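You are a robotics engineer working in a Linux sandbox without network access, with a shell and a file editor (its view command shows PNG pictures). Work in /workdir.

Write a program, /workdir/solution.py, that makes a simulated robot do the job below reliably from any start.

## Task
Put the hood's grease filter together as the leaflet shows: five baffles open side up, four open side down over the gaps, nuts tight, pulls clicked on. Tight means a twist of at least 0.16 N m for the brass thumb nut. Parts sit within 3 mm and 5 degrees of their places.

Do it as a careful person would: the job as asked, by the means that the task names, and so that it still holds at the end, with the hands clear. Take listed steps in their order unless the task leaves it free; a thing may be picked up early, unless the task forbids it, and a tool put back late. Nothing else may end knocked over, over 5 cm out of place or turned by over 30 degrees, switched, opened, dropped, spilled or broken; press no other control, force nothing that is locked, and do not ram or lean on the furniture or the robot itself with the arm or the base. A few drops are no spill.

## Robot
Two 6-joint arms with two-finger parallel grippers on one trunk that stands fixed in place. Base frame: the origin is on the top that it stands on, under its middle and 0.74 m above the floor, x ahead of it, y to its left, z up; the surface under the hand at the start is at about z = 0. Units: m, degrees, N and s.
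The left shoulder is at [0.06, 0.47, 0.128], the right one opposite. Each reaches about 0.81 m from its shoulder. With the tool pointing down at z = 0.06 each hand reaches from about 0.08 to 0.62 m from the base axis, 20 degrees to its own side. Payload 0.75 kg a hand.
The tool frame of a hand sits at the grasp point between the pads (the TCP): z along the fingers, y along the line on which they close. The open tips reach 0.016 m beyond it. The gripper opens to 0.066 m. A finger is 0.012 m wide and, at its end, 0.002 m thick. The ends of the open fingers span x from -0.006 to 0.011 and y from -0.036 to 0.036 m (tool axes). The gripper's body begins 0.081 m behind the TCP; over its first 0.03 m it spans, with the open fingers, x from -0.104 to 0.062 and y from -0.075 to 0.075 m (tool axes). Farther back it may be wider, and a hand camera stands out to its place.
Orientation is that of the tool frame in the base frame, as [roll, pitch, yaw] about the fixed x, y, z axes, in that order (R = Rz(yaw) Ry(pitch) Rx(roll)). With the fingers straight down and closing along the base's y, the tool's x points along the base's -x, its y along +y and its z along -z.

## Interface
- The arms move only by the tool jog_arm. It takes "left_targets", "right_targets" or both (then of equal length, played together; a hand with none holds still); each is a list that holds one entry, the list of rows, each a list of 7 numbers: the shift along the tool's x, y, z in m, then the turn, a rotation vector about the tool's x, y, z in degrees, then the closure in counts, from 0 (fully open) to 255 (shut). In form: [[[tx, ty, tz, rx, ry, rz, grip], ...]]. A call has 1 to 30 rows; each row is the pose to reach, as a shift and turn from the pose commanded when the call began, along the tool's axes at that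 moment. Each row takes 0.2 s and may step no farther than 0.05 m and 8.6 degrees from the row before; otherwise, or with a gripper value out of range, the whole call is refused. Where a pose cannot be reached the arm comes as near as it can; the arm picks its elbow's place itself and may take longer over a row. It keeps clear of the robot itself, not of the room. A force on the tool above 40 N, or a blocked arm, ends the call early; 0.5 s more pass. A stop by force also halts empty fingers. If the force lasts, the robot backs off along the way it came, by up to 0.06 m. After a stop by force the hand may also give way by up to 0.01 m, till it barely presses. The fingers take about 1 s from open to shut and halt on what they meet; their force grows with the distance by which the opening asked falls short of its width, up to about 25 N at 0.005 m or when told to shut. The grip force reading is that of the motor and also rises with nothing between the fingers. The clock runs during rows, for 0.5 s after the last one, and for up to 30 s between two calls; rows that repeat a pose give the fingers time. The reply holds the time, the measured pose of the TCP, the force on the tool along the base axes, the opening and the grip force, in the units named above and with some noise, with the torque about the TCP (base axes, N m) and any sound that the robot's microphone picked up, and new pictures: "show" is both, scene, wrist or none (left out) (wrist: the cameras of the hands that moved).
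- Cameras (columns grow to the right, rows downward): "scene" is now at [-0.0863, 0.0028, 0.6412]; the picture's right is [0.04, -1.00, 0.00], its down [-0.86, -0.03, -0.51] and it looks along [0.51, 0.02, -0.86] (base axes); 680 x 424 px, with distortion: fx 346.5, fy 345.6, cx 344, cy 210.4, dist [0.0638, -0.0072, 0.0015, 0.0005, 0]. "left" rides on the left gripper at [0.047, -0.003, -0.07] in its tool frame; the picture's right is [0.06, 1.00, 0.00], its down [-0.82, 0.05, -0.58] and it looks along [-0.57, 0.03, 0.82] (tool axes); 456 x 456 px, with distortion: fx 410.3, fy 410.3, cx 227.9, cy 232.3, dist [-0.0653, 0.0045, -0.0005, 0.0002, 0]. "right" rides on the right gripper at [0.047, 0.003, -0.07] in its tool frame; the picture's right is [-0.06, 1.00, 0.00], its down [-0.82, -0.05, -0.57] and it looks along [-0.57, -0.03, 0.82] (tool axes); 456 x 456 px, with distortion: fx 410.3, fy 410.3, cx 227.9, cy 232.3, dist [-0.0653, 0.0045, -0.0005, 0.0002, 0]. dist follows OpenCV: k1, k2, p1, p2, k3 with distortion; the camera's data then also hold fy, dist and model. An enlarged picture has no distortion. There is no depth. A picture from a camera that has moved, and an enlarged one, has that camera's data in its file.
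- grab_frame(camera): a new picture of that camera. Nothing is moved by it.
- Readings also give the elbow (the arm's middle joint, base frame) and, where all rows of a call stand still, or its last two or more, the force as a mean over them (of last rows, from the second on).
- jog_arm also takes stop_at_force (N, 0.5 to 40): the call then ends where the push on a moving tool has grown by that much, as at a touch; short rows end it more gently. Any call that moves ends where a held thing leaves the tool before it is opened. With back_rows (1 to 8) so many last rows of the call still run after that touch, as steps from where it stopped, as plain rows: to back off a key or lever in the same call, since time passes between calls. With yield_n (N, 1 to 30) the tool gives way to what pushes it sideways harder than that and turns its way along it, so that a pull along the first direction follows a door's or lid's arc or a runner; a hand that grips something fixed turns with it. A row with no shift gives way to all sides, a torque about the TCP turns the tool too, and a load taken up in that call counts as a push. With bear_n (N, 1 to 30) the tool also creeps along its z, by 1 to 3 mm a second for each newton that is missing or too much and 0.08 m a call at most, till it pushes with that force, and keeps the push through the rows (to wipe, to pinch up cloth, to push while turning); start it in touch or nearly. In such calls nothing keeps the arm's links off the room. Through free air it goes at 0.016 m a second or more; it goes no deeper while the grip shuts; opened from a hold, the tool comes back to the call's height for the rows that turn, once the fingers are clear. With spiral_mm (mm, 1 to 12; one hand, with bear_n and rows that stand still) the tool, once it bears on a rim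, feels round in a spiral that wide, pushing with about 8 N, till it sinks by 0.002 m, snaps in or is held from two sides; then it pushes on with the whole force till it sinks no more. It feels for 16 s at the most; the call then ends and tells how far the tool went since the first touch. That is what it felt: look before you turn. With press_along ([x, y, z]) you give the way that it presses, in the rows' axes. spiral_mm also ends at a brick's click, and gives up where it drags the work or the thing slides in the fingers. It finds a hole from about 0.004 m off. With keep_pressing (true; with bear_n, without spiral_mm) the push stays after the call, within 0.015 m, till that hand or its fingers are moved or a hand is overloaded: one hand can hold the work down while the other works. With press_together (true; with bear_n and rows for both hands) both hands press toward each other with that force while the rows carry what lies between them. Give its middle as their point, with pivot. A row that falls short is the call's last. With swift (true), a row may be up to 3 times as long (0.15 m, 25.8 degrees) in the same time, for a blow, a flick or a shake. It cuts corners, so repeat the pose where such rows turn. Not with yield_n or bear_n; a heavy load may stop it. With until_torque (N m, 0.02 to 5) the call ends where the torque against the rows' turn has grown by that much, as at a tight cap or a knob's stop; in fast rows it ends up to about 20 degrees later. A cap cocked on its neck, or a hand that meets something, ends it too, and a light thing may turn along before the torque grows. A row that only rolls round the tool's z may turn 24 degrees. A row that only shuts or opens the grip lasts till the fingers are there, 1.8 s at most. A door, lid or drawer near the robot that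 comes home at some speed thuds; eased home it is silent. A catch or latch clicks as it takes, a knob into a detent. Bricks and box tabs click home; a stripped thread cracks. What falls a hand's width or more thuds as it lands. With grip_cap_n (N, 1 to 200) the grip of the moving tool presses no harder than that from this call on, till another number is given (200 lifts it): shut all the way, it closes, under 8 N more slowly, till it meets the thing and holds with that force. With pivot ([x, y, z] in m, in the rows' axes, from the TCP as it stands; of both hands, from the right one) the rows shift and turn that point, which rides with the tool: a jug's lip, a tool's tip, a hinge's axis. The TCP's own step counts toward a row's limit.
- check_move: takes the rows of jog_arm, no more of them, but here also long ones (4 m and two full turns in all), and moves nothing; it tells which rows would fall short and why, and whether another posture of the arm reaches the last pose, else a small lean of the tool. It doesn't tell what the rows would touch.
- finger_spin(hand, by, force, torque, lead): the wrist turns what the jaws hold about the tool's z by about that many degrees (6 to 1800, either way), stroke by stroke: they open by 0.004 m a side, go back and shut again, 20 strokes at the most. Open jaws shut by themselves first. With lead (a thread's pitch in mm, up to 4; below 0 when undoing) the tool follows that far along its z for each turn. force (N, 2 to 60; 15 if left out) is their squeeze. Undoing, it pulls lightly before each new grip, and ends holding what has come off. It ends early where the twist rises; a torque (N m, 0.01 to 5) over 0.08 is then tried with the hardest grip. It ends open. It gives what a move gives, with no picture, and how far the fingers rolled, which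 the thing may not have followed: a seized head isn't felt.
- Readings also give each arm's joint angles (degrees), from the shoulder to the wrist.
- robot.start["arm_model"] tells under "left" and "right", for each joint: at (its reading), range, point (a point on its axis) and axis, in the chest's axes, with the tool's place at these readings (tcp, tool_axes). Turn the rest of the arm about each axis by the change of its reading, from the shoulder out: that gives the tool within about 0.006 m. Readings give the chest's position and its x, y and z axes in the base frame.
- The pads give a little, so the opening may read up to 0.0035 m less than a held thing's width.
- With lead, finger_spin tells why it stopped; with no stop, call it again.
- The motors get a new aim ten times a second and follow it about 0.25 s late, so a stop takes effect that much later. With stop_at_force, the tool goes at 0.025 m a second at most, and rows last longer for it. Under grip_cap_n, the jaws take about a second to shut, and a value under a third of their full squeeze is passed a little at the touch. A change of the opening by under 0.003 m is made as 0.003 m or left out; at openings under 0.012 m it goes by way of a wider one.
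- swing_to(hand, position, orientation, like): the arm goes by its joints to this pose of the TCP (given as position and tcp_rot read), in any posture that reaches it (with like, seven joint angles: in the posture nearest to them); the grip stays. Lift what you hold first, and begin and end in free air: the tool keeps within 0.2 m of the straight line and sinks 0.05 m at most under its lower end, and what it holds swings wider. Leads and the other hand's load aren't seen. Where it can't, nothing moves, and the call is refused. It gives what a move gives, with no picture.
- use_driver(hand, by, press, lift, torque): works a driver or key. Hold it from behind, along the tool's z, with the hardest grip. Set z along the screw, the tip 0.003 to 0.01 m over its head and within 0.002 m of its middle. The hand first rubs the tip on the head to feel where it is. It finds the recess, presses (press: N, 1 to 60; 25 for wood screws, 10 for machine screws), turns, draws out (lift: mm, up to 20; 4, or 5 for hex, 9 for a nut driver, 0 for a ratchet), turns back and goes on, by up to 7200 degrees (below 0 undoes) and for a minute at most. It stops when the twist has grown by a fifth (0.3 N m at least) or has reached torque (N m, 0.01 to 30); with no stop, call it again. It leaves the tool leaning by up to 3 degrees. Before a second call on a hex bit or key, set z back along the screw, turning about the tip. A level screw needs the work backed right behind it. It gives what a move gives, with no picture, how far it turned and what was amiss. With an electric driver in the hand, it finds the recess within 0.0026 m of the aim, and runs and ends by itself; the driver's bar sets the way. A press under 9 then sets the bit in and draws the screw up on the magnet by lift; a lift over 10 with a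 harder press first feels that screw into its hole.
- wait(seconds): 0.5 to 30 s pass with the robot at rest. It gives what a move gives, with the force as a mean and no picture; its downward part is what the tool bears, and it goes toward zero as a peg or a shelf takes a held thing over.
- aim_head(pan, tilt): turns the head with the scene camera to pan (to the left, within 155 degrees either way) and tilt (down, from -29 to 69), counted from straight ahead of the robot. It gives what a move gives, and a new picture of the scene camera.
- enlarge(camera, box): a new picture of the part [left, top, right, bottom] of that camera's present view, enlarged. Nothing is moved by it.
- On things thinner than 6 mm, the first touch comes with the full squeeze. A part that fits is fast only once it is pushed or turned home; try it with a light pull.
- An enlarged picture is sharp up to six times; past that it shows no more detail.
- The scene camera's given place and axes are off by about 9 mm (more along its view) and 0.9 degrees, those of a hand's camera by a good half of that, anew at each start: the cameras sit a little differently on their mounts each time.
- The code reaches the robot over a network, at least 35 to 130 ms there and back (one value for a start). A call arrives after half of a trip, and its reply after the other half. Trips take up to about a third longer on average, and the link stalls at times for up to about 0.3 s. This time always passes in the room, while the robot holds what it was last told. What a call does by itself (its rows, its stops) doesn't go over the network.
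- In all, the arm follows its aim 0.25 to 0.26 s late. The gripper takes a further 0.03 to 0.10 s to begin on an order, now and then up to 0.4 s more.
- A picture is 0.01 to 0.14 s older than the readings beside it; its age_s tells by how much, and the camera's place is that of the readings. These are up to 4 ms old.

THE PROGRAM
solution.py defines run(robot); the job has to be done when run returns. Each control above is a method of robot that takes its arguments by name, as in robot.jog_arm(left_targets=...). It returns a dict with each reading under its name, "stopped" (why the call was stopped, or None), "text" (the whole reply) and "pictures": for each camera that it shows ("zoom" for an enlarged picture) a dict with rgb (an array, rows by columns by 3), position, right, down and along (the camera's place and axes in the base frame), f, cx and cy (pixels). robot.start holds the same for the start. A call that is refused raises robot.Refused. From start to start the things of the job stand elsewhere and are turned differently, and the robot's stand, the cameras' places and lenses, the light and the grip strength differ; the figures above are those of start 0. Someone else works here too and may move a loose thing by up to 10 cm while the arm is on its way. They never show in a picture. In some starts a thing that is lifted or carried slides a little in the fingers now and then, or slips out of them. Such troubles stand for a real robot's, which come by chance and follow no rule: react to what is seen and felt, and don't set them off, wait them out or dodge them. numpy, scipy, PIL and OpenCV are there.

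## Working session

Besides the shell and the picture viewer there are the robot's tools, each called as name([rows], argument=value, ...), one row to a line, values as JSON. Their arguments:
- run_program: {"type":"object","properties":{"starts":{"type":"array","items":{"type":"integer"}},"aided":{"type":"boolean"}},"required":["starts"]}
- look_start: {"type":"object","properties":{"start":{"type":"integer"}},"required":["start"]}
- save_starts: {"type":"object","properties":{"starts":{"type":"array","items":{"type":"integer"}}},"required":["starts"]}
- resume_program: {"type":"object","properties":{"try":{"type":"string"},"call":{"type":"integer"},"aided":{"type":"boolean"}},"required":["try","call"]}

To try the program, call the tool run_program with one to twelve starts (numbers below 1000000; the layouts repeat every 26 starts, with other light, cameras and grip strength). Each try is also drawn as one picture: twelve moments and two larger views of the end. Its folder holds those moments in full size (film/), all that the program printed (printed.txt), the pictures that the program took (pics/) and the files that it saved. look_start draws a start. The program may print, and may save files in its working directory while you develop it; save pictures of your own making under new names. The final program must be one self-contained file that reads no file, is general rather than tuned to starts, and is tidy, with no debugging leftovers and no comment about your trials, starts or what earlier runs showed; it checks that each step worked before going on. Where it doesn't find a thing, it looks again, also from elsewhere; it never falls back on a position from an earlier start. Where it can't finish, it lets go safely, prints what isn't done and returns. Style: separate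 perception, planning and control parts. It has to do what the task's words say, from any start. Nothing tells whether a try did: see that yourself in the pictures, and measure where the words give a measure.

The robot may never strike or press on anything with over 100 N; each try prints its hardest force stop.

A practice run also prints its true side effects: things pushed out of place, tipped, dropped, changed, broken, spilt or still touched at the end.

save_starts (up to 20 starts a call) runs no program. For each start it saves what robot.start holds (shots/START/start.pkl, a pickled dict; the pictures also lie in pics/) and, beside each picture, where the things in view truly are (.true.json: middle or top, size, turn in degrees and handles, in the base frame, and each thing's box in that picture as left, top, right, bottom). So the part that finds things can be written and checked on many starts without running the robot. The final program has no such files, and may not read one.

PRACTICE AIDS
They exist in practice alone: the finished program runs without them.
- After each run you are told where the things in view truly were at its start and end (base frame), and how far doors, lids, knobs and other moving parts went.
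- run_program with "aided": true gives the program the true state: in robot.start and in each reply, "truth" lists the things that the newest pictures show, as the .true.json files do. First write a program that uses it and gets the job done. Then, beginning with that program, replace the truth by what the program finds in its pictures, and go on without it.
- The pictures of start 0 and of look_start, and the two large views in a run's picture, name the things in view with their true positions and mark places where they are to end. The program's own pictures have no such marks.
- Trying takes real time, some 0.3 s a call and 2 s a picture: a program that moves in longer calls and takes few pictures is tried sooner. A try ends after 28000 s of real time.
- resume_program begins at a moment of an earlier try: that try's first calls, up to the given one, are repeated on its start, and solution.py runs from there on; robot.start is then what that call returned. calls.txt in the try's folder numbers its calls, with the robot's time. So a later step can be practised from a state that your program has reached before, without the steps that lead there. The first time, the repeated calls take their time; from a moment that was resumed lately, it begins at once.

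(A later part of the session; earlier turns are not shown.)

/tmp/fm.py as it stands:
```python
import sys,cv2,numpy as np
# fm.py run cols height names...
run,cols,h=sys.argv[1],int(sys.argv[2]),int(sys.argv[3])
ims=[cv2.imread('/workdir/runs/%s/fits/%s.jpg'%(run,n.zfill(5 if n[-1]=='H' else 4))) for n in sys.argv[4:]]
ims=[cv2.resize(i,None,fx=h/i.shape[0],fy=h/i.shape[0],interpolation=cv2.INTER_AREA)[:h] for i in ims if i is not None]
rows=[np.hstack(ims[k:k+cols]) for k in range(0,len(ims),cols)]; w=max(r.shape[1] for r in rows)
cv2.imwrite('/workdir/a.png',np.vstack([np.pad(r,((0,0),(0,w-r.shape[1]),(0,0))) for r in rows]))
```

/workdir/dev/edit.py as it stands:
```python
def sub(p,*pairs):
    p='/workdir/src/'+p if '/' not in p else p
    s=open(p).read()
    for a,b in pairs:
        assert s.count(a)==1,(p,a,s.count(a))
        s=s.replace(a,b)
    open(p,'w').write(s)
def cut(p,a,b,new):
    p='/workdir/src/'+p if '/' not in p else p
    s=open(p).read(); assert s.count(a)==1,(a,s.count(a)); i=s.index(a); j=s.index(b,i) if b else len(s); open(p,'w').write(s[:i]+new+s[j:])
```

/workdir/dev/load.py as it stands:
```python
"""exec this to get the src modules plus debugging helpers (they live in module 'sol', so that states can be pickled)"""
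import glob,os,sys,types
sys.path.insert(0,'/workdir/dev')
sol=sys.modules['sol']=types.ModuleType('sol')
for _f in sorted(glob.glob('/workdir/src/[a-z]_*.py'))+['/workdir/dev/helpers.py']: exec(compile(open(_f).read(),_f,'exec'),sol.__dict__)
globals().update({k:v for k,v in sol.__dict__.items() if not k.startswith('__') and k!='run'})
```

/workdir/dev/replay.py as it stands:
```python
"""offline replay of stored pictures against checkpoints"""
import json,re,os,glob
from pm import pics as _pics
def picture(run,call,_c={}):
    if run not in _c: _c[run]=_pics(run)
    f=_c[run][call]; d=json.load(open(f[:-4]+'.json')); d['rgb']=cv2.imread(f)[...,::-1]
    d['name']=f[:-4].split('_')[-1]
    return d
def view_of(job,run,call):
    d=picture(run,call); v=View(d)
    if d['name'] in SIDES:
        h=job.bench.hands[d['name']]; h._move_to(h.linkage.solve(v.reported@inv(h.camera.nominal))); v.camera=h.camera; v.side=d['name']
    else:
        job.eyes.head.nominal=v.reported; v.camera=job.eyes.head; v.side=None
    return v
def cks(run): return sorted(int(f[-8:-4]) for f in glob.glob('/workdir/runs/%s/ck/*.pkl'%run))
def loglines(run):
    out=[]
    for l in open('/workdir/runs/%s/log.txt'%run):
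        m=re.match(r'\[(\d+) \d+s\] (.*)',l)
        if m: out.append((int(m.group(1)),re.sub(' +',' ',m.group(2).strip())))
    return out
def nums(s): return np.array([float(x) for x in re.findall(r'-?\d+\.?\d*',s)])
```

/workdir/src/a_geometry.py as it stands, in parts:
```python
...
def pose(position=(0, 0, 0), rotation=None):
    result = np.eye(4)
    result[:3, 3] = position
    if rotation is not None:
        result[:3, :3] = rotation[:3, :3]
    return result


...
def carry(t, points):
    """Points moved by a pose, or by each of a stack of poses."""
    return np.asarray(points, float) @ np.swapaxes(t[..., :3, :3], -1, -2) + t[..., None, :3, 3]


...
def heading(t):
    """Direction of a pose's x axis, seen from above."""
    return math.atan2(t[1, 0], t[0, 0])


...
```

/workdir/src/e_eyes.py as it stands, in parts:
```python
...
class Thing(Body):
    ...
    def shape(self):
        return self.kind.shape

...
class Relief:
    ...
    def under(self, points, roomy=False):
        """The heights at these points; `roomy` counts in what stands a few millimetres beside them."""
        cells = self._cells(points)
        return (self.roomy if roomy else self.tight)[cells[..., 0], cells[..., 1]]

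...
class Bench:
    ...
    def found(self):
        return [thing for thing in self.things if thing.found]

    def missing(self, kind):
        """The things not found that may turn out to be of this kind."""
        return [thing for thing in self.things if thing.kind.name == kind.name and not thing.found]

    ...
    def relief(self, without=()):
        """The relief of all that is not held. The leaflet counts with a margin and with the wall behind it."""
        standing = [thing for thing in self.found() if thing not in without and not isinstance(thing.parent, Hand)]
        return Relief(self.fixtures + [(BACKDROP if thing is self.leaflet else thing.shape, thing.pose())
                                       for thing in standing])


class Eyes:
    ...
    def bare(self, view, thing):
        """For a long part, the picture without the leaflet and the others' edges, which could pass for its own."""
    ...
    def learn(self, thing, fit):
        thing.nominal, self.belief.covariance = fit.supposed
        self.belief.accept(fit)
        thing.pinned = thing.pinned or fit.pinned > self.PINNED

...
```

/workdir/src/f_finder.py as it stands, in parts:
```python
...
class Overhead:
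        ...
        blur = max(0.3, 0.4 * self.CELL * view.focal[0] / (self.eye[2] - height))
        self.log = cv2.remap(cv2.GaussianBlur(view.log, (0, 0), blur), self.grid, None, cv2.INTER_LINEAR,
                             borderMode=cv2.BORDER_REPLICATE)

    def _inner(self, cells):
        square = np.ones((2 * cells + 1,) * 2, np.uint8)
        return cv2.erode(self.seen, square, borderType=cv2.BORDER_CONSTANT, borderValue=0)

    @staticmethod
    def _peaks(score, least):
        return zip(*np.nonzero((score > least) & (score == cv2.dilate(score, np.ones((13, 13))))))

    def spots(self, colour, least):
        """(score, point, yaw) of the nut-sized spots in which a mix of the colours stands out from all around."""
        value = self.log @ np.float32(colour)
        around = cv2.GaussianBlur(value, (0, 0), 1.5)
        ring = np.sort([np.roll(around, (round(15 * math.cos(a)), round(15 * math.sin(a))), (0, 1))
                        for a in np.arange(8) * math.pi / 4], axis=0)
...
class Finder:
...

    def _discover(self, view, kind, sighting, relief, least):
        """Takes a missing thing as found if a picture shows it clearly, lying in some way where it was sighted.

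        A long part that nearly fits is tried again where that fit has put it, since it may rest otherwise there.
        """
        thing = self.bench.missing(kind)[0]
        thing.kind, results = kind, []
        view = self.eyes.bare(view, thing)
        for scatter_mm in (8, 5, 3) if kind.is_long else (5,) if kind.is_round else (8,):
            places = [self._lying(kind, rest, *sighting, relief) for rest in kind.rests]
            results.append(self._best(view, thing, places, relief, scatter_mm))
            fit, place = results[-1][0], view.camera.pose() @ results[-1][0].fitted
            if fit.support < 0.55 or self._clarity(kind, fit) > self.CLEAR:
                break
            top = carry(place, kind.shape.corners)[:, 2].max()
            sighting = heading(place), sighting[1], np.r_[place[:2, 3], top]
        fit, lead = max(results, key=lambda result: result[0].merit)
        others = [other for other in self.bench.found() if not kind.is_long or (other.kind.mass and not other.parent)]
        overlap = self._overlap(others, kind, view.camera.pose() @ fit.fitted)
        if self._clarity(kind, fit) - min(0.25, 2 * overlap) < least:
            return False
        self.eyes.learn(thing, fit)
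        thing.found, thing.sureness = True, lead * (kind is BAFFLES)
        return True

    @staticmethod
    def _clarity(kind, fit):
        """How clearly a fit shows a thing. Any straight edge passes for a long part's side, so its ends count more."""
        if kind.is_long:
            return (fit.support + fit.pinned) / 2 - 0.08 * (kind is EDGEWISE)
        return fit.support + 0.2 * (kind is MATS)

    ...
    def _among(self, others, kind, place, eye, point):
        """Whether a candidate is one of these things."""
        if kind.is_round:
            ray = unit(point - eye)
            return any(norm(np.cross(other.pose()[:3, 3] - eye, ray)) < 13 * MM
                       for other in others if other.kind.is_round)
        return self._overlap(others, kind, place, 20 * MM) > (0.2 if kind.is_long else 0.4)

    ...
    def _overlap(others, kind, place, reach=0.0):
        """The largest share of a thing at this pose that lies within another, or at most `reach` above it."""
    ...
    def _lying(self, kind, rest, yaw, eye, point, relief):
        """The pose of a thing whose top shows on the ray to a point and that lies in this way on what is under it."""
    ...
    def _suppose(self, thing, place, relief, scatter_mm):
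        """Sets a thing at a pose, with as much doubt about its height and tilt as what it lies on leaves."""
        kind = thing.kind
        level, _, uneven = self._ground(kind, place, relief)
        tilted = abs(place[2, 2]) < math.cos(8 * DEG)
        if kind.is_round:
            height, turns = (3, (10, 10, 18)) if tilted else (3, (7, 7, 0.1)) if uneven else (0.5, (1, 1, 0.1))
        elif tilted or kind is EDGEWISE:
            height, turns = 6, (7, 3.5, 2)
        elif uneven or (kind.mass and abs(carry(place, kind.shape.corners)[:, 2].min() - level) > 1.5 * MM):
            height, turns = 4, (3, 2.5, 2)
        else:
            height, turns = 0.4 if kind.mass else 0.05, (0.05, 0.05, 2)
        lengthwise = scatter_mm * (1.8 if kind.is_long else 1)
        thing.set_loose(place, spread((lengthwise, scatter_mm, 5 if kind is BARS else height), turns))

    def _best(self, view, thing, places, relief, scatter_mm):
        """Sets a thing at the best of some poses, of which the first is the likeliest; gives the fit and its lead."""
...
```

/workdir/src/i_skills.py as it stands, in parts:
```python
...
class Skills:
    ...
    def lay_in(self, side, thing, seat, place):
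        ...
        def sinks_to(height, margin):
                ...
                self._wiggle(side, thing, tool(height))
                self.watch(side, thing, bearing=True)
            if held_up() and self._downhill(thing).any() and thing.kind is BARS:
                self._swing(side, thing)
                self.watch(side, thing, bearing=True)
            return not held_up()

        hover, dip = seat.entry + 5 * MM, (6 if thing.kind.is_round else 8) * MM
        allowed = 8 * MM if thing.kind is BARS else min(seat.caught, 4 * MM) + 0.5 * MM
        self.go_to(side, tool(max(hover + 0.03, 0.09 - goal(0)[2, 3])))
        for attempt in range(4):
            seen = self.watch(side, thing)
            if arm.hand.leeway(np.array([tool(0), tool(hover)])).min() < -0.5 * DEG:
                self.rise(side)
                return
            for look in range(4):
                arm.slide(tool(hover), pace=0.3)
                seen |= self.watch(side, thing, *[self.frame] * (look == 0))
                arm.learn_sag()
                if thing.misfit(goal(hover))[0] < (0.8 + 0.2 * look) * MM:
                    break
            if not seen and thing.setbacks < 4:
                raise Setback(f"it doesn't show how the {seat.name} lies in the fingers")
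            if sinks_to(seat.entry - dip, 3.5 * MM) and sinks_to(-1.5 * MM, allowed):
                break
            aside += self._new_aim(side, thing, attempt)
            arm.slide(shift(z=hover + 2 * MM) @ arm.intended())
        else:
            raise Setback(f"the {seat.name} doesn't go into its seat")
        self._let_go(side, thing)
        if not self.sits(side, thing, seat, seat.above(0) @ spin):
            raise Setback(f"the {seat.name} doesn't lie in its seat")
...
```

```bash
cd /workdir/dev; cat > /tmp/x.py <<'E'
from edit import *
sub('i_skills.py',
('''        allowed = 8 * MM if thing.kind is BARS else min(seat.caught, 4 * MM) + 0.5 * MM
''','''        margins = (6.5 * MM, 8 * MM) if thing.kind is BARS else (3.5 * MM, min(seat.caught, 4 * MM) + 0.5 * MM)
'''),
('sinks_to(seat.entry - dip, 3.5 * MM) and sinks_to(-1.5 * MM, allowed)','sinks_to(seat.entry - dip, margins[0]) and sinks_to(-1.5 * MM, margins[1])'))
E
PYTHONPATH=. python3 /tmp/x.py; cd ..; for r in 131 134; do echo == $r; grep -n "MOVE \|PICK \|SETBACK\|END\|FORCED\|HALT" runs/037_start$r/log.txt | sed -n '/PICK pull/,$p' | cut -c1-170 | head -50; done; cd dev; python3 bench.py 1 8 9 16 17 2>&1 | cut -c1-250
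```

```text
== 131
1621:[898 1297s] PICK pull play 14 [  0. 135.] right (397 -552 23.0 yaw -15.0 tilt 1.5) grip [ 4.  0. 16.  0. -0.  0.] 1.2s
1634:[907 1313s] MOVE seat right (333 -18 42.8 yaw 59.5 tilt 0.2) held [ 4.1  0.1 14.9 -0.1 -0.7  0. ] 0.7s
1635:[907 1313s] FORCED DROP carry 11 of 17
1636:[909 1318s] SETBACK the right arm stopped: the held thing left the tool (forced)
1672:[944 1344s] PICK pull play 14 [  0. 135.] right (440 -145 47.1 yaw 56.0 tilt 94.5) grip [  7.5  -0.   -4.    0.  120.   -0. ] 1.1s
1685:[952 1357s] MOVE pass right (332 47 163.5 yaw 82.4 tilt 122.3) held [  9.6   0.1  -3.9   0.1 118.2   0.2] then [ 4.  0. 16.  0. -0.  0.] 0.7s
1704:[966 1379s] MOVE seat left (331 -18 42.8 yaw -60.2 tilt 0.2) held [ 4.   0.1 14.5  0.1  0.4  0. ] 0.7s
1705:[966 1379s] FORCED DROP carry 5 of 16
1706:[968 1384s] SETBACK the left arm stopped: the held thing left the tool (forced)
1742:[1011 1430s] PICK pull play 14 [   0. -135.] right (288 -657 14.0 yaw -45.0 tilt 1.3) grip [ 4.  0. 16.  0. -0.  0.] 1.0s
1755:[1020 1441s] MOVE seat right (330 -288 43.2 yaw 29.7 tilt 0.2) held [ 3.6  0.2 13.2 -0.2 -0.4  0. ] 0.6s
1863:[1071 1514s] PICK pull play 14 [  0. 135.] left (78 748 12.8 yaw -31.1 tilt 81.0) grip [ -6.3  -0.   14.9  -0.  -52.5  -0. ] 0.7s
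1866:[1074 1522s] SETBACK the pull isn't where it was
1897:[1111 1560s] PICK pull play 14 [  0. 135.] left (70 747 12.5 yaw -22.1 tilt 83.7) grip [ -4.9   0.   15.6   0.  -45.    0. ] 0.7s
1902:[1114 1567s] PICK pull play 14 [  0. 135.] left (67 761 14.9 yaw -147.8 tilt 72.8) grip [ 9.9  0.  11.3 -0.  37.5  0. ] 0.6s
1910:[1120 1578s] SETBACK the left arm stopped: stopped in row 6 (left hand): the force on the tool passed its limit at 57 N (the readings are from after the stop); the c
1943:[1160 1621s] PICK pull play 14 [  0. 135.] left (218 740 11.2 yaw 3.3 tilt 76.2) grip [ -3.5   0.   16.2   0.  -37.5   0. ] 0.7s
1946:[1162 1626s] SETBACK the pull isn't where it was
1983:[1204 1669s] PICK pull play 14 [  0. 135.] left (69 745 11.5 yaw 129.4 tilt 97.6) grip [  4.9  -0.   -5.6   0.  135.   -0. ] 0.7s
1988:[1208 1678s] PICK pull play 14 [  0. 135.] left (66 736 10.6 yaw -52.5 tilt 82.7) grip [ -4.9   0.   15.6  -0.  -45.   -0. ] 0.8s
1991:[1210 1680s] SETBACK the pull isn't where it was
2022:[1248 1722s] PICK pull play 14 [  0. 135.] left (216 741 10.9 yaw 179.4 tilt 76.0) grip [ 9.9  0.  11.3 -0.  37.5  0. ] 0.8s
2027:[1252 1729s] SETBACK the pull isn't where it was
2064:[1293 1772s] PICK pull play 14 [  0. 135.] left (218 742 10.8 yaw 2.3 tilt 76.6) grip [ -3.5   0.   16.2   0.  -37.5  -0. ] 0.7s
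2067:[1295 1777s] SETBACK the pull isn't where it was
2106:[1345 1836s] PICK pull play 14 [  0. 135.] left (415 554 11.9 yaw 75.0 tilt 93.0) grip [ -11.5    0.     3.     0.  -120.     0. ] 0.8s
2109:[1347 1841s] SETBACK the pull isn't where it was
2136:[1384 1884s] SETBACK no pull is to be seen that can be taken and brought to its seat
2167:[1424 1929s] PICK pull play 14 [  0. 135.] left (219 743 10.2 yaw -173.7 tilt 75.0) grip [ 9.9 -0.  11.3 -0.  37.5 -0. ] 0.8s
2172:[1427 1936s] PICK pull play 14 [  0. 135.] left (220 741 11.2 yaw -172.3 tilt 109.9) grip [  6.3  -0.   -4.9  -0.  127.5  -0. ] 0.8s
2175:[1430 1943s] SETBACK the pull isn't where it was
2208:[1469 1984s] SETBACK no pull is to be seen that can be taken and brought to its seat
2215:[1476 1992s] SETBACK no pull is to be seen that can be taken and brought to its seat
2216:[1476 1992s] END real 3973 [1]
== 134
1744:[1001 1448s] PICK pull play 14 [   0. -135.] right (348 -450 23.1 yaw 0.0 tilt 1.7) grip [ 4. -0. 16.  0. -0.  0.] 1.1s
1757:[1011 1467s] MOVE seat right (332 -174 43.0 yaw 46.2 tilt 0.1) held [ 4.2  0.  13.5  0.3 -0.1 -0. ] 0.6s
1758:[1011 1467s] FORCED DROP carry 6 of 9
1759:[1013 1471s] SETBACK the right arm stopped: the held thing left the tool (forced)
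1781:[1038 1489s] PICK pull play 14 [   0. -135.] right (521 -316 14.3 yaw -75.0 tilt 2.1) grip [ 4.  0. 16.  0. -0. -0.] 0.9s
1794:[1046 1502s] MOVE seat right (332 -174 43.0 yaw 46.2 tilt 0.1) held [ 4.6  0.2 15.6 -0.4 -0.4  0. ] 0.6s
1871:[1084 1560s] SETBACK no pull is to be seen that can be taken and brought to its seat
1926:[1175 1706s] PICK pull play 14 [  0. 135.] right (445 -298 28.7 yaw 94.3 tilt 116.4) grip [  6.3  -0.   -4.9   0.  127.5   0. ] 0.7s
1929:[1177 1715s] SETBACK the pull isn't where it was
1966:[1226 1786s] PICK pull play 14 [  0. 135.] right (420 -420 27.1 yaw 26.2 tilt 77.6) grip [ 9.8  1.5 11.2 -6.7 37.5  2.3] 0.7s
1969:[1228 1791s] SETBACK the pull isn't where it was
1980:[1236 1799s] PICK pull play 14 [  0. 135.] right (330 -174 44.9 yaw 150.0 tilt 3.5) grip [ 6.7  0.  14.6 -0.  15.   0. ] 0.8s
1993:[1245 1816s] MOVE seat right (326 96 42.9 yaw -133.8 tilt 0.1) held [ 6.1  0.1 14.2  0.  14.7  0. ] 0.6s
1994:[1245 1816s] FORCED DROP carry 4 of 13
1996:[1247 1821s] SETBACK the right arm stopped: the held thing left the tool (forced)
2001:[1253 1834s] SETBACK the frame isn't where it was
2050:[1343 1984s] PICK pull play 14 [  0. 135.] right (446 -409 26.8 yaw -88.0 tilt 95.5) grip [ -11.5    0.     3.    -0.  -120.    -0. ] 0.8s
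2053:[1346 1991s] SETBACK the pull isn't where it was
2090:[1402 2074s] PICK pull play 14 [  0. 135.] right (426 -420 27.3 yaw 89.2 tilt 76.4) grip [ 9.9  0.  11.3 -0.  37.5  0. ] 0.7s
2093:[1404 2080s] SETBACK the pull isn't where it was
2102:[1413 2091s] PICK pull play 14 [  0. 135.] right (189 -663 10.8 yaw -175.0 tilt 93.1) grip [  7.5   0.   -4.    0.  120.   -0. ] 0.8s
2105:[1415 2096s] SETBACK the pull isn't where it was
2138:[1502 2249s] PICK pull play 14 [  0. 135.] right (342 -183 13.4 yaw -27.3 tilt 93.0) grip [ -11.5   -0.     3.    -0.  -120.     0. ] 0.6s
2143:[1506 2258s] PICK pull play 14 [  0. 135.] right (341 -172 12.3 yaw 139.4 tilt 93.7) grip [ -7.5   0.   14.   -0.  -60.    0. ] 0.7s
2156:[1515 2272s] MOVE pass right (332 47 163.5 yaw 82.4 tilt 122.3) held [ -7.1  -0.1  13.5  -0.  -59.5   0. ] then [ -4.   0.  -6.   0. 180.   0.] 0.6s
2157:[1515 2272s] FORCED DROP carry 2 of 8
2158:[1517 2276s] SETBACK the right arm stopped: the held thing left the tool (forced)
2166:[1524 2285s] PICK pull play 14 [  0. 135.] right (417 -186 14.0 yaw 112.4 tilt 95.9) grip [ -11.2   -2.9    3.1    8.5 -119.3   14.6] 0.6s
2179:[1532 2299s] MOVE pass right (341 -60 161.2 yaw -135.0 tilt 120.8) held [ -11.4   -0.3    2.8   -0.5 -120.1    0.9] then [ 4.  0. 16.  0. -0.  0.] 0.6s
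2198:[1546 2327s] HALT
1 035_start119 446 nut views 3 1s MISSING
8 037_start131 911 pull views 4 1s (437 -148 48.0 yaw 1.2 tilt 20.1) err [-4. -4.  2.] tilt 20/90 WRONG
9 037_start131 970 pull views 8 3s MISSING
16 037_start134 1015 pull views 9 3s MISSING
17 037_start134 the frame isn't where it was
```

```bash
cd /workdir; sed -n '1706,1742p' runs/037_start131/log.txt | cut -c1-220 | grep -v " dq " | head -40; echo; sed -n '1759,1781p' runs/037_start134/log.txt | cut -c1-220 | grep -v " dq "; sed -n '1969,1980p' runs/037_start134/log.txt | cut -c1-220; python3 - <<'E'
import json
for r,a,b in (('131',968,1011),('134',1013,1038),('134',1084,1240)):
    print(r,{(tuple(round(x) for x in t[1]),t[3]) for c,ts in map(json.loads,open('/workdir/runs/037_start%s/truth.jsonl'%r)) if a<c<=b for t in ts if 'pull' in t[0] or 'frame' in t[0]})
E
```

```text
[968 1384s] SETBACK the left arm stopped: the held thing left the tool (forced)
[969 1386s]   open l 40 -> 39.9 [-2.  3. -0.] [-0.   0.4 -0.3  0.1 -0.2  0. ]
[970 1387s]   slid l 180 [ 0.2 -1.8 -5.8  0.4  0.4 -0.4] [ 1. -2. -3.]
[970 1387s] CK real 2817 cpu 178 open [2]
[975 1395s]     ok H frame 0.82 ext 293 u 1.9 [ 0.2  0.2 -0.  -0.   0.  -0.2] of 0.82/127 0.85/134 (#0)
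[976 1395s]   try pull (332 -18 42.8 yaw -0.3 tilt 0.2)
[976 1395s]     NO H pull 0.36 ext 60 u 2.0 [-6.5  3.8 -2.1 -1.6  1.6 -0. ] of 0.36/-4 0.29/-15 (#0)
[978 1395s]   try pull (291 -54 19.0 yaw 0.0 tilt 0.0)
[978 1395s]     NO H pull 0.64 ext 97 u 2.8 [-2.4 -0.2  5.8 -6.9 24.2 -2. ] of 0.67/17 0.57/17 0.64/19 0.50/11 0.38/-10 0.59/6 0.52/-5 0.58/9 0.43/-2 0.49/2 (#2)
[979 1395s]   try pull (471 250 23.0 yaw 0.0 tilt 0.0)
[979 1395s]     NO H pull 0.55 ext 97 u 1.1 [-1.9  4.3 -0.9  0.4 -2.   1.5] of 0.50/0 0.44/2 0.34/-21 0.39/-2 0.41/-0 0.33/-11 0.42/-7 0.44/-1 0.55/16 0.41/-6 (#8)
[980 1395s]   try pull (262 -274 14.0 yaw 0.0 tilt 0.0)
[980 1395s]     NO H pull 0.37 ext 73 u 1.1 [ 0.6 -0.  -3.1 14.3  2.8  0.6] of 0.45/-5 0.37/-5 0.33/-10 0.37/-1 0.39/-3 0.38/-3 0.31/-4 0.35/-6 0.37/-8 0.40/-4 (#3)
[981 1395s]   try pull (469 132 23.0 yaw 0.0 tilt 0.0)
[981 1395s]     NO H pull 0.55 ext 111 u 2.1 [ -2.   -5.2  -6.4  -0.  -10.8   1.1] of 0.45/1 0.50/11 0.41/-8 0.38/-4 0.55/16 0.44/1 0.39/-10 0.44/-2 0.51/9 0.37/-7 (#4)
[982 1395s]   try pull (493 247 30.0 yaw 0.0 tilt 0.0)
[982 1395s]     NO H pull 0.52 ext 87 u 0.9 [-0.  -1.9 -1.7  8.8 -0.9  5.3] of 0.41/-10 0.35/-10 0.37/-9 0.42/-1 0.46/7 0.37/-2 0.43/-11 0.48/4 0.52/12 0.39/-3 (#8)
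[982 1395s] CK real 2838 cpu 180 open [2]
[995 1406s]   try pull (-44 655 14.0 yaw 0.0 tilt 0.0)
[995 1406s]     NO H pull 0.52 ext 114 u 2.9 [ 3.2  8.6 -9.3 -0.3  9.1  1.4] of 0.42/-0 0.40/-3 0.45/3 0.45/1 0.52/10 0.37/-13 0.54/8 0.45/4 0.52/1 0.52/5 (#4)
[997 1409s]   try pull (554 -294 33.0 yaw 0.0 tilt 0.0)
[997 1409s]     NO H pull 0.62 ext 88 u 4.1 [ -5.4  -5.9  14.6 -12.1  18.1  -1.5] of 0.55/5 0.48/7 0.31/-16 0.62/9 0.62/7 0.34/-9 0.36/-9 0.52/-6 0.55/4 0.23/-23 (#3)
[999 1412s]   try pull (-40 714 14.0 yaw 0.0 tilt 0.0)
[999 1412s]     NO H pull 0.51 ext 113 u 2.0 [  0.7   6.1   2.  -19.2  10.1  -0.4] of 0.39/-2 0.42/2 0.55/12 0.47/8 0.53/12 0.51/12 0.53/4 0.44/-1 0.47/0 0.49/9 (#5)
[1001 1414s]   try pull (291 -53 19.0 yaw 0.0 tilt 0.0)
[1001 1414s]     NO H pull 0.77 ext 63 u 1.7 [ 6.2 -0.1  0.  -1.   0.7  0. ] of 0.77/22 0.57/16 0.62/18 0.60/22 0.45/-2 0.62/5 0.52/2 0.64/16 0.45/1 0.50/3 (#0)
[1002 1414s]   try pull (474 -512 23.0 yaw 0.0 tilt 0.0)
[1002 1414s]     NO H pull 0.55 ext 70 u 2.4 [  3.1   2.9   8.4 -14.7  -7.4  -5.1] of 0.43/1 0.46/6 0.48/-2 0.43/1 0.55/8 0.42/-12 0.44/-18 0.38/-4 0.44/4 0.37/-7 (#4)
[1003 1414s]   try pull (553 -275 35.0 yaw 0.0 tilt 0.0)
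[1003 1414s]     NO H pull 0.48 ext 116 u 2.4 [ 5.4 -4.3 -0.8  2.  13.2 -0. ] of 0.50/3 0.48/8 0.30/-16 0.56/7 0.52/3 0.50/-6 0.36/-9 0.52/-3 0.54/5 0.41/-7 (#1)
[1004 1414s]   try pull (499 -512 23.0 yaw 0.0 tilt 0.0)
[1004 1414s]     NO H pull 0.55 ext 69 u 1.9 [  1.7  -0.1   6.7 -12.8   9.1  -1. ] of 0.41/-5 0.48/5 0.45/-0 0.37/-5 0.55/9 0.52/5 0.46/-7 0.45/4 0.46/8 0.51/-3 (#4)
[1006 1418s]   try pull (5 754 14.0 yaw 0.0 tilt 0.0)
[1006 1418s]     NO H pull 0.58 ext 114 u 2.5 [ 3.1  8.  -7.7 -1.7 -5.2 -2.4] of 0.57/1 0.43/5 0.47/-2 0.46/7 0.51/5 0.58/19 0.53/11 0.54/6 0.49/4 0.51/12 (#5)
[1011 1430s]   try pull (78 748 14.0 yaw 0.0 tilt 0.0)
[1011 1430s]     ok w pull 0.63 ext 73 u 1.6 [-0.6 -0.  -0.1 22.7 -8.6 -3.1] of 0.53/7 0.42/4 0.63/16 0.47/4 0.44/-3 0.53/10 0.58/9 0.65/17 0.48/4 0.63/16 (#2)
[1011 1430s] PICK pull play 14 [   0. -135.] right (288 -657 14.0 yaw -45.0 tilt 1.3) grip [ 4.  0. 16.  0. -0.  0.] 1.0s

[1013 1471s] SETBACK the right arm stopped: the held thing left the tool (forced)
[1014 1473s]   open r 40 -> 40.0 [-0. -1.  0.] [ 0.7  0.9  0.1  0.2 -0.2  0. ]
[1015 1474s]   slid r 150 [ 0.7  1.1 -3.4 -0.3  0.3  0.3] [ 0.  1. -4.]
[1015 1474s] CK real 2931 cpu 169 open [2]
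[1018 1480s]     ok H frame 0.85 ext 294 u 0.9 [ 0.1 -0.  -0.   0.   0.   0.1] of 0.85/136 0.82/131 (#0)
[1019 1480s]   try pull (332 -174 43.0 yaw 1.2 tilt 0.1)
[1019 1480s]     NO H pull 0.54 ext 66 u 4.3 [ -7.9 -13.1  -1.6 -13.8  -0.9  -0. ] of 0.54/-2 0.53/-2 (#0)
[1021 1480s]   try pull (358 -200 14.0 yaw 0.0 tilt 0.0)
[1021 1480s]     NO H pull 0.61 ext 92 u 2.1 [ 1.4 -1.7 -9.9  6.7 -3.9  2.1] of 0.55/-0 0.54/9 0.49/8 0.59/16 0.42/-0 0.69/7 0.53/6 0.58/7 0.46/-1 0.61/18 (#9)
[1022 1480s]   try pull (337 -200 14.0 yaw 0.0 tilt 0.0)
[1022 1480s]     NO H pull 0.58 ext 66 u 1.9 [ -0.3  -1.4   8.2 -12.1  -4.8   3.4] of 0.57/7 0.57/10 0.47/8 0.58/10 0.44/-1 0.41/-9 0.60/9 0.50/7 0.41/-5 0.48/8 (#3)
[1023 1480s]   try pull (421 -407 29.0 yaw 0.0 tilt 0.0)
[1023 1480s]     NO H pull 0.44 ext 116 u 2.2 [-9.1 -2.4  3.1 -0.9 -1.8  0. ] of 0.43/2 0.44/3 0.34/-18 0.30/-11 0.38/-4 0.48/-12 0.31/-14 0.32/-11 0.37/-5 0.38/-14 (#1)
[1024 1480s]   try pull (446 -408 29.0 yaw 0.0 tilt 0.0)
[1024 1480s]     NO H pull 0.49 ext 67 u 2.5 [ 1.9 -8.2  6.7 15.6 -8.1  4.7] of 0.29/-16 0.33/-12 0.40/-6 0.28/-11 0.47/1 0.49/3 0.47/-2 0.22/-22 0.32/-11 0.31/-18 (#5)
[1025 1480s]   try pull (419 -290 27.0 yaw 0.0 tilt 0.0)
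[1025 1480s]     NO H pull 0.44 ext 111 u 2.2 [ -0.7   4.2  -6.   -4.  -15.4   1.7] of 0.38/-4 0.37/-5 0.35/-18 0.33/-11 0.47/3 0.40/-8 0.33/-13 0.31/-11 0.44/3 0.32/-10 (#8)
[1026 1480s]   try pull (448 -289 29.0 yaw 0.0 tilt 0.0)
[1026 1480s]     NO H pull 0.56 ext 85 u 2.6 [-0.2  3.9 -6.9 -2.  20.8 -2. ] of 0.34/-6 0.33/-15 0.45/-0 0.34/-9 0.56/10 0.45/1 0.46/-2 0.25/-17 0.33/-10 0.37/-5 (#4)
[1026 1480s] CK real 2953 cpu 172 open [2]
[1038 1489s]   try pull (359 -201 14.0 yaw 0.0 tilt 0.0)
[1038 1489s]     ok H pull 0.71 ext 64 u 2.0 [ 4.  -3.1  6.3 -6.7 -3.2 -2.4] of 0.60/9 0.49/5 0.51/10 0.51/10 0.49/4 0.63/4 0.71/19 0.52/6 0.45/-2 0.53/3 (#6)
[1038 1489s] PICK pull play 14 [   0. -135.] right (521 -316 14.3 yaw -75.0 tilt 2.1) grip [ 4.  0. 16.  0. -0. -0.] 0.9s
[1228 1791s] SETBACK the pull isn't where it was
[1229 1793s]   slid r 145 [-0.4  0.9 -1.5  0.5  0.5 -0.3] [-1. -0. -4.]
[1229 1793s] CK real 3426 cpu 207 open [1]
[1232 1799s]     ok H frame 0.82 ext 287 u 0.4 [ 0.1  0.  -0.   0.   0.  -0. ] of 0.82/127 0.83/129 (#0)
[1234 1799s]   try pull (446 -407 29.0 yaw 0.0 tilt 0.0)
[1234 1799s]     NO H pull 0.52 ext 66 u 2.7 [  2.2  -1.    9.1 -29.3  -8.7  -2.4] of 0.34/-11 0.36/-10 0.40/-7 0.38/-6 0.52/4 0.46/2 0.44/-4 0.34/-7 0.32/-10 0.30/-17 (#4)
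[1235 1799s]   try pull (420 -291 25.0 yaw 0.0 tilt 0.0)
[1235 1799s]     NO H pull 0.50 ext 67 u 1.8 [ 6.4 -3.2  2.4 -0.9 -4.4 -0. ] of 0.50/6 0.39/-2 0.36/-12 0.29/-14 0.49/5 0.40/-9 0.36/-10 0.41/-0 0.46/4 0.33/-9 (#0)
[1236 1799s]   try pull (323 -163 43.0 yaw 0.0 tilt 0.0)
[1236 1799s]     ok H pull 0.94 ext 65 u 2.6 [  6.5 -10.2   1.9   1.4   3.2  -0. ] of 0.94/32 0.57/-8 0.61/4 0.46/-2 0.43/3 0.52/-8 0.70/8 0.44/-4 0.32/-8 0.61/2 (#0)
[1236 1799s] CK real 3440 cpu 209 open [1]
[1236 1799s] PICK pull play 14 [  0. 135.] right (330 -174 44.9 yaw 150.0 tilt 3.5) grip [ 6.7  0.  14.6 -0.  15.   0. ] 0.8s
131 {((288, -654, 14), 0), ((331, -151, 25), 0), ((295, -52, 21), 9)}
134 {((343, -194, 20), 159), ((518, -315, 14), 0), ((327, -39, 25), 0)}
134 {((343, -194, 20), 159), ((330, -174, 42), 0), ((327, -39, 25), 0)}
```

```bash
cd /workdir; python3 /tmp/fm.py 037_start131 3 330 978H 1001H 1011 1114; cp a.png /tmp/a1.png; python3 /tmp/fm.py 037_start134 3 330 1021H 1038H 1236H; python3 - <<'E'
import cv2,numpy as np
a,b=cv2.imread('/tmp/a1.png'),cv2.imread('/workdir/a.png'); w=max(a.shape[1],b.shape[1])
cv2.imwrite('/workdir/a.png',np.vstack([np.pad(r,((0,0),(0,w-r.shape[1]),(0,0))) for r in (a,b)]))
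E
```

```text
[ WARN:0@0.014] global loadsave.cpp:275 findDecoder imread_('/workdir/runs/037_start131/fits/1114.jpg'): can't open/read file: check file path/integrity
```

View /workdir/a.png

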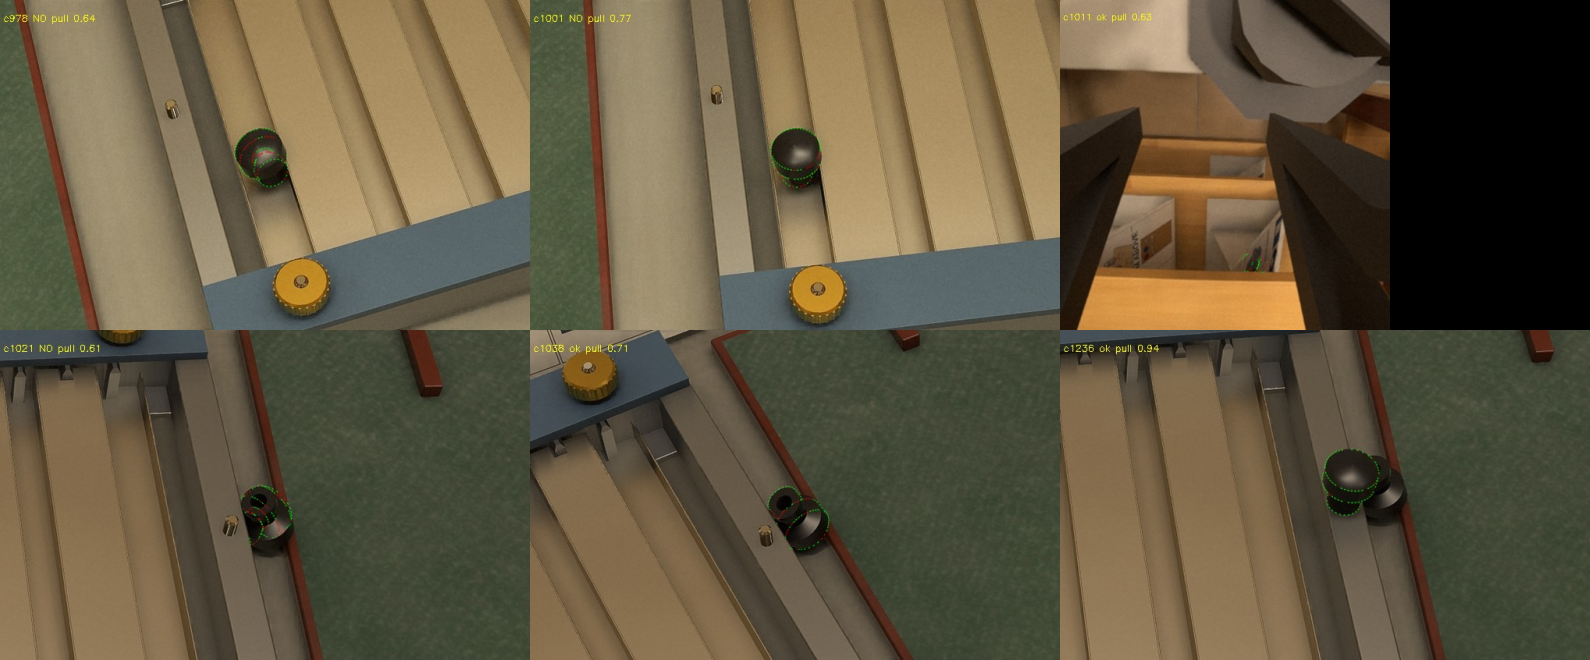

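```bash
cd /workdir/dev; cat > /tmp/x.py <<'E'
from edit import *
cut('f_finder.py','    def _discover(','    @staticmethod\n    def _clarity','''    def _discover(self, view, kind, sighting, relief, least):
        """Takes a missing thing as found if a picture shows it clearly, lying in some way where it was sighted.

        A part that nearly fits is tried again where that fit has put it, since it may rest otherwise there.
        """
        thing, eye = self.bench.missing(kind)[0], sighting[1]
        thing.kind, results = kind, []
        view = self.eyes.bare(view, thing)
        for scatter_mm in (8, 5, 3) if kind.is_long else (5, 3) if kind.is_round else (8,):
            places = [self._lying(kind, rest, *sighting, relief) for rest in kind.rests]
            results.append(self._best(view, thing, places, relief, scatter_mm))
            fit, place = results[-1][0], view.camera.pose() @ results[-1][0].fitted
            if fit.support < 0.55 or self._clarity(kind, fit) > self.CLEAR:
                break
            top = place[2, 3] if kind.is_round else carry(place, kind.shape.corners)[:, 2].max()
            sighting = heading(place), eye, np.r_[place[:2, 3], top]
        fit, lead = max(results, key=lambda result: result[0].merit)
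        if self._clarity(kind, fit) - self._clash(kind, view.camera.pose() @ fit.fitted, eye) < least:
            return False
        self.eyes.learn(thing, fit)
        thing.found, thing.sureness = True, lead * (kind is BAFFLES)
        return True

    def _clash(self, kind, place, eye):
        """How much it speaks against a thing at this pose that others are known to be there."""
        if kind.is_round:
            return float(self._among(self.bench.found(), kind, place, eye, place[:3, 3]))
        others = [other for other in self.bench.found() if not kind.is_long or (other.kind.mass and not other.parent)]
        return min(0.25, 2 * self._overlap(others, kind, place))

''')
sub('f_finder.py',('''        if kind.is_round:
            return float(halves.min()), 0.0, uneven
''','''        if kind.is_round:
            around = relief.under(place[:3, 3] + 13 * MM * np.array([spin[:3, 0] for spin in SPINS]))
            return float(halves.min()), 0.0, uneven or bool(around.max() > halves.min() + 2 * MM)
'''),('(3, (7, 7, 0.1)) if uneven','(3, (9, 9, 0.1)) if uneven'))
E
PYTHONPATH=. python3 /tmp/x.py; sed -n 60,100p bench.py; python3 bench.py nut pull 2>&1 | cut -c1-250; rm -f /tmp/b/log.txt; python3 bench.py 8 9 16 -v >/dev/null 2>&1; grep "cands\|ok H\|NO H" /tmp/b/log.txt | cut -c1-200
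```

```text
    C=cases(); sel=[int(a) for a in sys.argv[1:] if a.isdigit()]; keys=[a for a in sys.argv[1:] if a.isalpha()]
    if '-v' in sys.argv:
        os.makedirs('/tmp/b',exist_ok=True); os.chdir('/tmp/b'); os.system('rm -rf fits log.txt'); instrument(None); Dbg.file=sys.stdout
    if '-s' in sys.argv:
        S=[]; wrap_method(Finder,'_best',after=lambda self,r,dt,v,t,*a:S.append((r[0].merit,'%s%s %.2f/%.2f e%.0f m%.0f l%.0f %s'%('E'*(t.kind is EDGEWISE),t.kind.name[-6:],r[0].support,r[0].pinned,r[0].extent,r[0].merit,r[1],P(v.camera.pose()@r[0].fitted)),self._clarity(t.kind,r[0]),t.kind)))
        def done(self,r,dt,*a):
            _,txt,c,k=max(S,key=lambda s:s[0]); S.clear()
            if (c>0.5 and not r) or (r and c<(0.8 if k.mass else 0.95)): print('    ','ok' if r else 'NO','%.2f'%c,txt)
        wrap_method(Finder,'_discover',before=lambda *a:S.clear(),after=done)
    for n,(run,ck,nxt,key) in enumerate(C):
        if (sel and n not in sel) or (keys and key not in keys): continue
        job=setup(run,ck,nxt); lost=list(job.finder.lost); t0=time.time(); stock=job.eyes.from_head
        if '-v' in sys.argv:
            def fh(*a,**k): Dbg.calls+=1; return stock(*a,**k)
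            job.eyes.from_head=fh; Dbg.calls=0
        try:
            if key=='survey':
                job.finder.orderly=True; job.survey(); T=[t for t in truths(run,ck,nxt,'baffle')]
                r=[x for x in report(job,[t for t in job.bench.things if t.kind.name=='baffle'],T) if 'WRONG' in x or 'MISS' in x or not re.search(r'yaw -?(0|180|179)\.\d tilt (0|180).0',x)]
                print(n,run,'survey views',stock.n,'%.0fs'%(time.time()-t0),r,[t.kind.name for t in job.bench.things if not t.found],flush=True); continue
            job.take_stock(job.open_seats()[0])
        except Setback as e: print(n,run,e); continue
        print(n,run,ck,key,'views',stock.n,'%.0fs'%(time.time()-t0),*report(job,lost,truths(run,ck,nxt,key)),flush=True)
1 035_start119 446 nut views 3 1s MISSING
2 035_start119 470 nut views 3 1s (253 -319 15.5 yaw 0.0 tilt 179.4)
4 035_start121 488 nut views 5 1s (290 -420 6.5 yaw 0.0 tilt 1.0)
8 037_start131 911 pull views 11 3s MISSING
9 037_start131 970 pull views 4 1s (297 -55 20.0 yaw -0.3 tilt 10.7) err [ 2. -3. -1.] tilt 11/9 ok
15 037_start134 842 nut views 3 1s (113 -346 6.4 yaw 0.0 tilt 0.2) err [ 1. -1. -1.] tilt 0/0 ok
16 037_start134 1015 pull views 4 1s (350 -196 14.2 yaw 137.5 tilt 158.9) err [ 7. -2. -6.] tilt 159/159 ok
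17 037_start134 the frame isn't where it was
18 037_start134 1519 pull views 3 1s (417 -186 14.0 yaw 22.4 tilt 95.8) err [0. 1. 2.] tilt 96/90 ok
22 037_start137 726 nut views 3 1s (358 -372 15.5 yaw 0.0 tilt 0.5) err [-1. -4. -1.] tilt 1/0 ok
23 037_start137 743 nut views 5 1s (358 -445 15.5 yaw 0.0 tilt 0.7) err [-2. -4. -1.] tilt 1/0 ok
24 037_start137 762 nut views 3 1s (419 -282 15.5 yaw 0.0 tilt 179.3) err [60. 86. -0.] tilt 179/0 WRONG
25 037_start137 989 nut views 4 1s (359 -444 15.5 yaw 0.0 tilt 0.6) err [-1. -4. -1.] tilt 1/0 ok
26 037_start137 1006 nut views 4 1s (355 -444 15.5 yaw 0.0 tilt 0.7) err [-2. -4. -1.] tilt 1/0 ok
27 037_start137 1291 pull views 3 1s (397 -405 23.0 yaw 0.0 tilt 1.8) err [ 0. -4. -0.] tilt 2/0 ok
28 037_start137 1325 pull views 3 1s (201 -94 14.0 yaw 0.0 tilt 179.4) err [-0. -2. -0.] tilt 179/180 okgrep: /tmp/b/log.txt: No such file or directory
```

```bash
cd /workdir/dev; python3 bench.py 1 8 -v 2>&1 | grep -v frame | cut -c1-200; python3 bench.py 9 16 27 28 -v 2>&1 | grep "cands" | cut -c1-200;  python3 bench.py 1 8 -v >/dev/null 2>&1; mkdir -p ../runs/b; rm -rf ../runs/b/fits; cp -r /tmp/b/fits ../runs/b/; ls ../runs/b/fits; python3 /tmp/fm.py b 3 330 2H 3H 4H 5H 6H 7H; rm -rf ../runs/b
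```

```text
[2 0s]   cands thumb nut 0.65(267 -345 0) 0.41(522 -261 0)
[3 0s]   try thumb nut (532 -266 6.5 yaw 0.0 tilt 0.0)
[3 0s]     NO H nut 0.61 ext 90 u 3.1 [-1.2 -0.  -2.   8.8 30.6 -2.5] of 0.51/10 0.46/4 0.45/2 0.45/3 0.50/5 0.49/4 0.46/5 0.50/8 0.61/14 0.31/-8 (#8)
1 035_start119 446 nut views 3 1s MISSING
[2 0s]   try pull (333 -18 42.8 yaw -0.6 tilt 0.2)
[2 0s]     NO H pull 0.31 ext 56 u 2.2 [-5.3 -2.3 -2.4 12.3 -5.5  0. ] of 0.31/-7 0.33/-11 (#0)
[3 0s]   cands pull 0.60(616 -158 0) 0.57(592 -195 0) 0.51(453 -150 0) 0.48(565 -264 0) 0.47(471 -392 0) 0.46(601 -177 0) 0.45(469 247 0) 0.43(715 72 0) 0.42(559 -278 0)
[4 0s]   try pull (433 -146 47.0 yaw 0.0 tilt 0.0)
[5 0s]     NO H pull 0.51 ext 115 u 2.0 [ -1.7  -3.9   4.4 -22.1  -8.2   1.6] of 0.45/-3 0.51/3 0.52/7 0.51/13 0.50/10 0.58/10 0.52/8 0.47/-3 0.51/9 0.45/-0 (#3)
[5 0s]   try pull (472 -393 23.0 yaw 0.0 tilt 0.0)
[6 0s]     NO H pull 0.49 ext 111 u 2.0 [ -0.6   4.   -4.4   1.2 -15.4   4.5] of 0.53/9 0.42/2 0.46/2 0.39/-2 0.45/4 0.49/-9 0.57/7 0.47/3 0.49/10 0.40/-6 (#8)
[6 0s]   try pull (471 248 23.0 yaw 0.0 tilt 0.0)
[7 0s]     NO H pull 0.46 ext 96 u 1.2 [-2.5  3.8 -1.6  1.8 -2.3 -2.4] of 0.45/1 0.39/-1 0.35/-12 0.37/-4 0.45/5 0.34/-11 0.39/-11 0.37/-8 0.46/6 0.38/-12 (#8)
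[7 0s]   try pull (552 -275 32.0 yaw 0.0 tilt 0.0)
[8 0s]     NO H pull 0.67 ext 80 u 4.5 [ -8.6  16.   -0.8  16.  -10.1  -3.2] of 0.49/2 0.48/7 0.25/-23 0.59/3 0.56/-2 0.44/-8 0.31/-11 0.41/-1 0.67/9 0.42/-8 (#8)
[8 0s]   try pull (498 -393 23.0 yaw 0.0 tilt 0.0)
[9 0s]     NO H pull 0.50 ext 124 u 1.7 [ 1.9 -0.1 -7.3 -5.6 -4.   2.5] of 0.47/1 0.42/-7 0.41/-3 0.45/2 0.54/7 0.48/4 0.44/-2 0.46/8 0.50/13 0.49/10 (#8)
[9 0s]   try pull (493 245 30.0 yaw 0.0 tilt 0.0)
[10 0s]     NO H pull 0.45 ext 90 u 1.0 [-0.3 -2.6 -2.6  9.9 -1.9  2.9] of 0.44/-2 0.42/-3 0.37/-10 0.31/-14 0.40/1 0.32/-7 0.38/-8 0.47/4 0.45/6 0.36/-8 (#8)
[10 0s]   try pull (469 131 23.0 yaw 0.0 tilt 0.0)
[11 0s]     NO H pull 0.47 ext 111 u 2.1 [-1.8 -6.5 -5.9  5.9 -9.1 -1.2] of 0.49/3 0.44/5 0.39/-17 0.32/-19 0.47/7 0.39/-8 0.38/-10 0.41/-6 0.43/1 0.33/-21 (#4)
[11 0s]   try pull (262 -274 14.0 yaw 0.0 tilt 0.0)
[11 0s]     NO H pull 0.48 ext 72 u 3.0 [  2.7  -7.2  -9.5   0.7 -16.1   1.2] of 0.43/-5 0.43/-13 0.30/-10 0.30/-7 0.42/-2 0.37/-2 0.31/-5 0.27/-7 0.48/1 0.31/-9 (#8)
8 037_start131 911 pull views 11 3s MISSING
[3 0s]   cands pull 0.56(288 -54 0) 0.45(469 249 0) 0.40(256 -270 0) 0.39(468 132 0) 0.35(498 249 0)
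[3 0s]   cands pull 0.82(507 -305 0) 0.73(351 -197 0) 0.58(330 -197 0) 0.49(424 -410 0) 0.49(510 -192 0) 0.44(511 -149 0) 0.44(450 -411 0) 0.42(421 -291 0) 0.41(510 -176 0)
[2 0s]   cands pull 0.91(393 -401 0) 0.47(469 -363 0) 0.44(499 -363 0) 0.43(223 -600 0) 0.41(222 -618 0) 0.41(468 -245 0) 0.40(562 -176 0) 0.39(409 -419 0)
[2 0s]   cands pull 0.57(366 -131 0) 0.53(192 -92 0)
0001H.jpg
0002H.jpg
0003H.jpg
0004H.jpg
0005H.jpg
0006H.jpg
0007H.jpg
0008H.jpg
0009H.jpg
0010H.jpg
0011H.jpg
```

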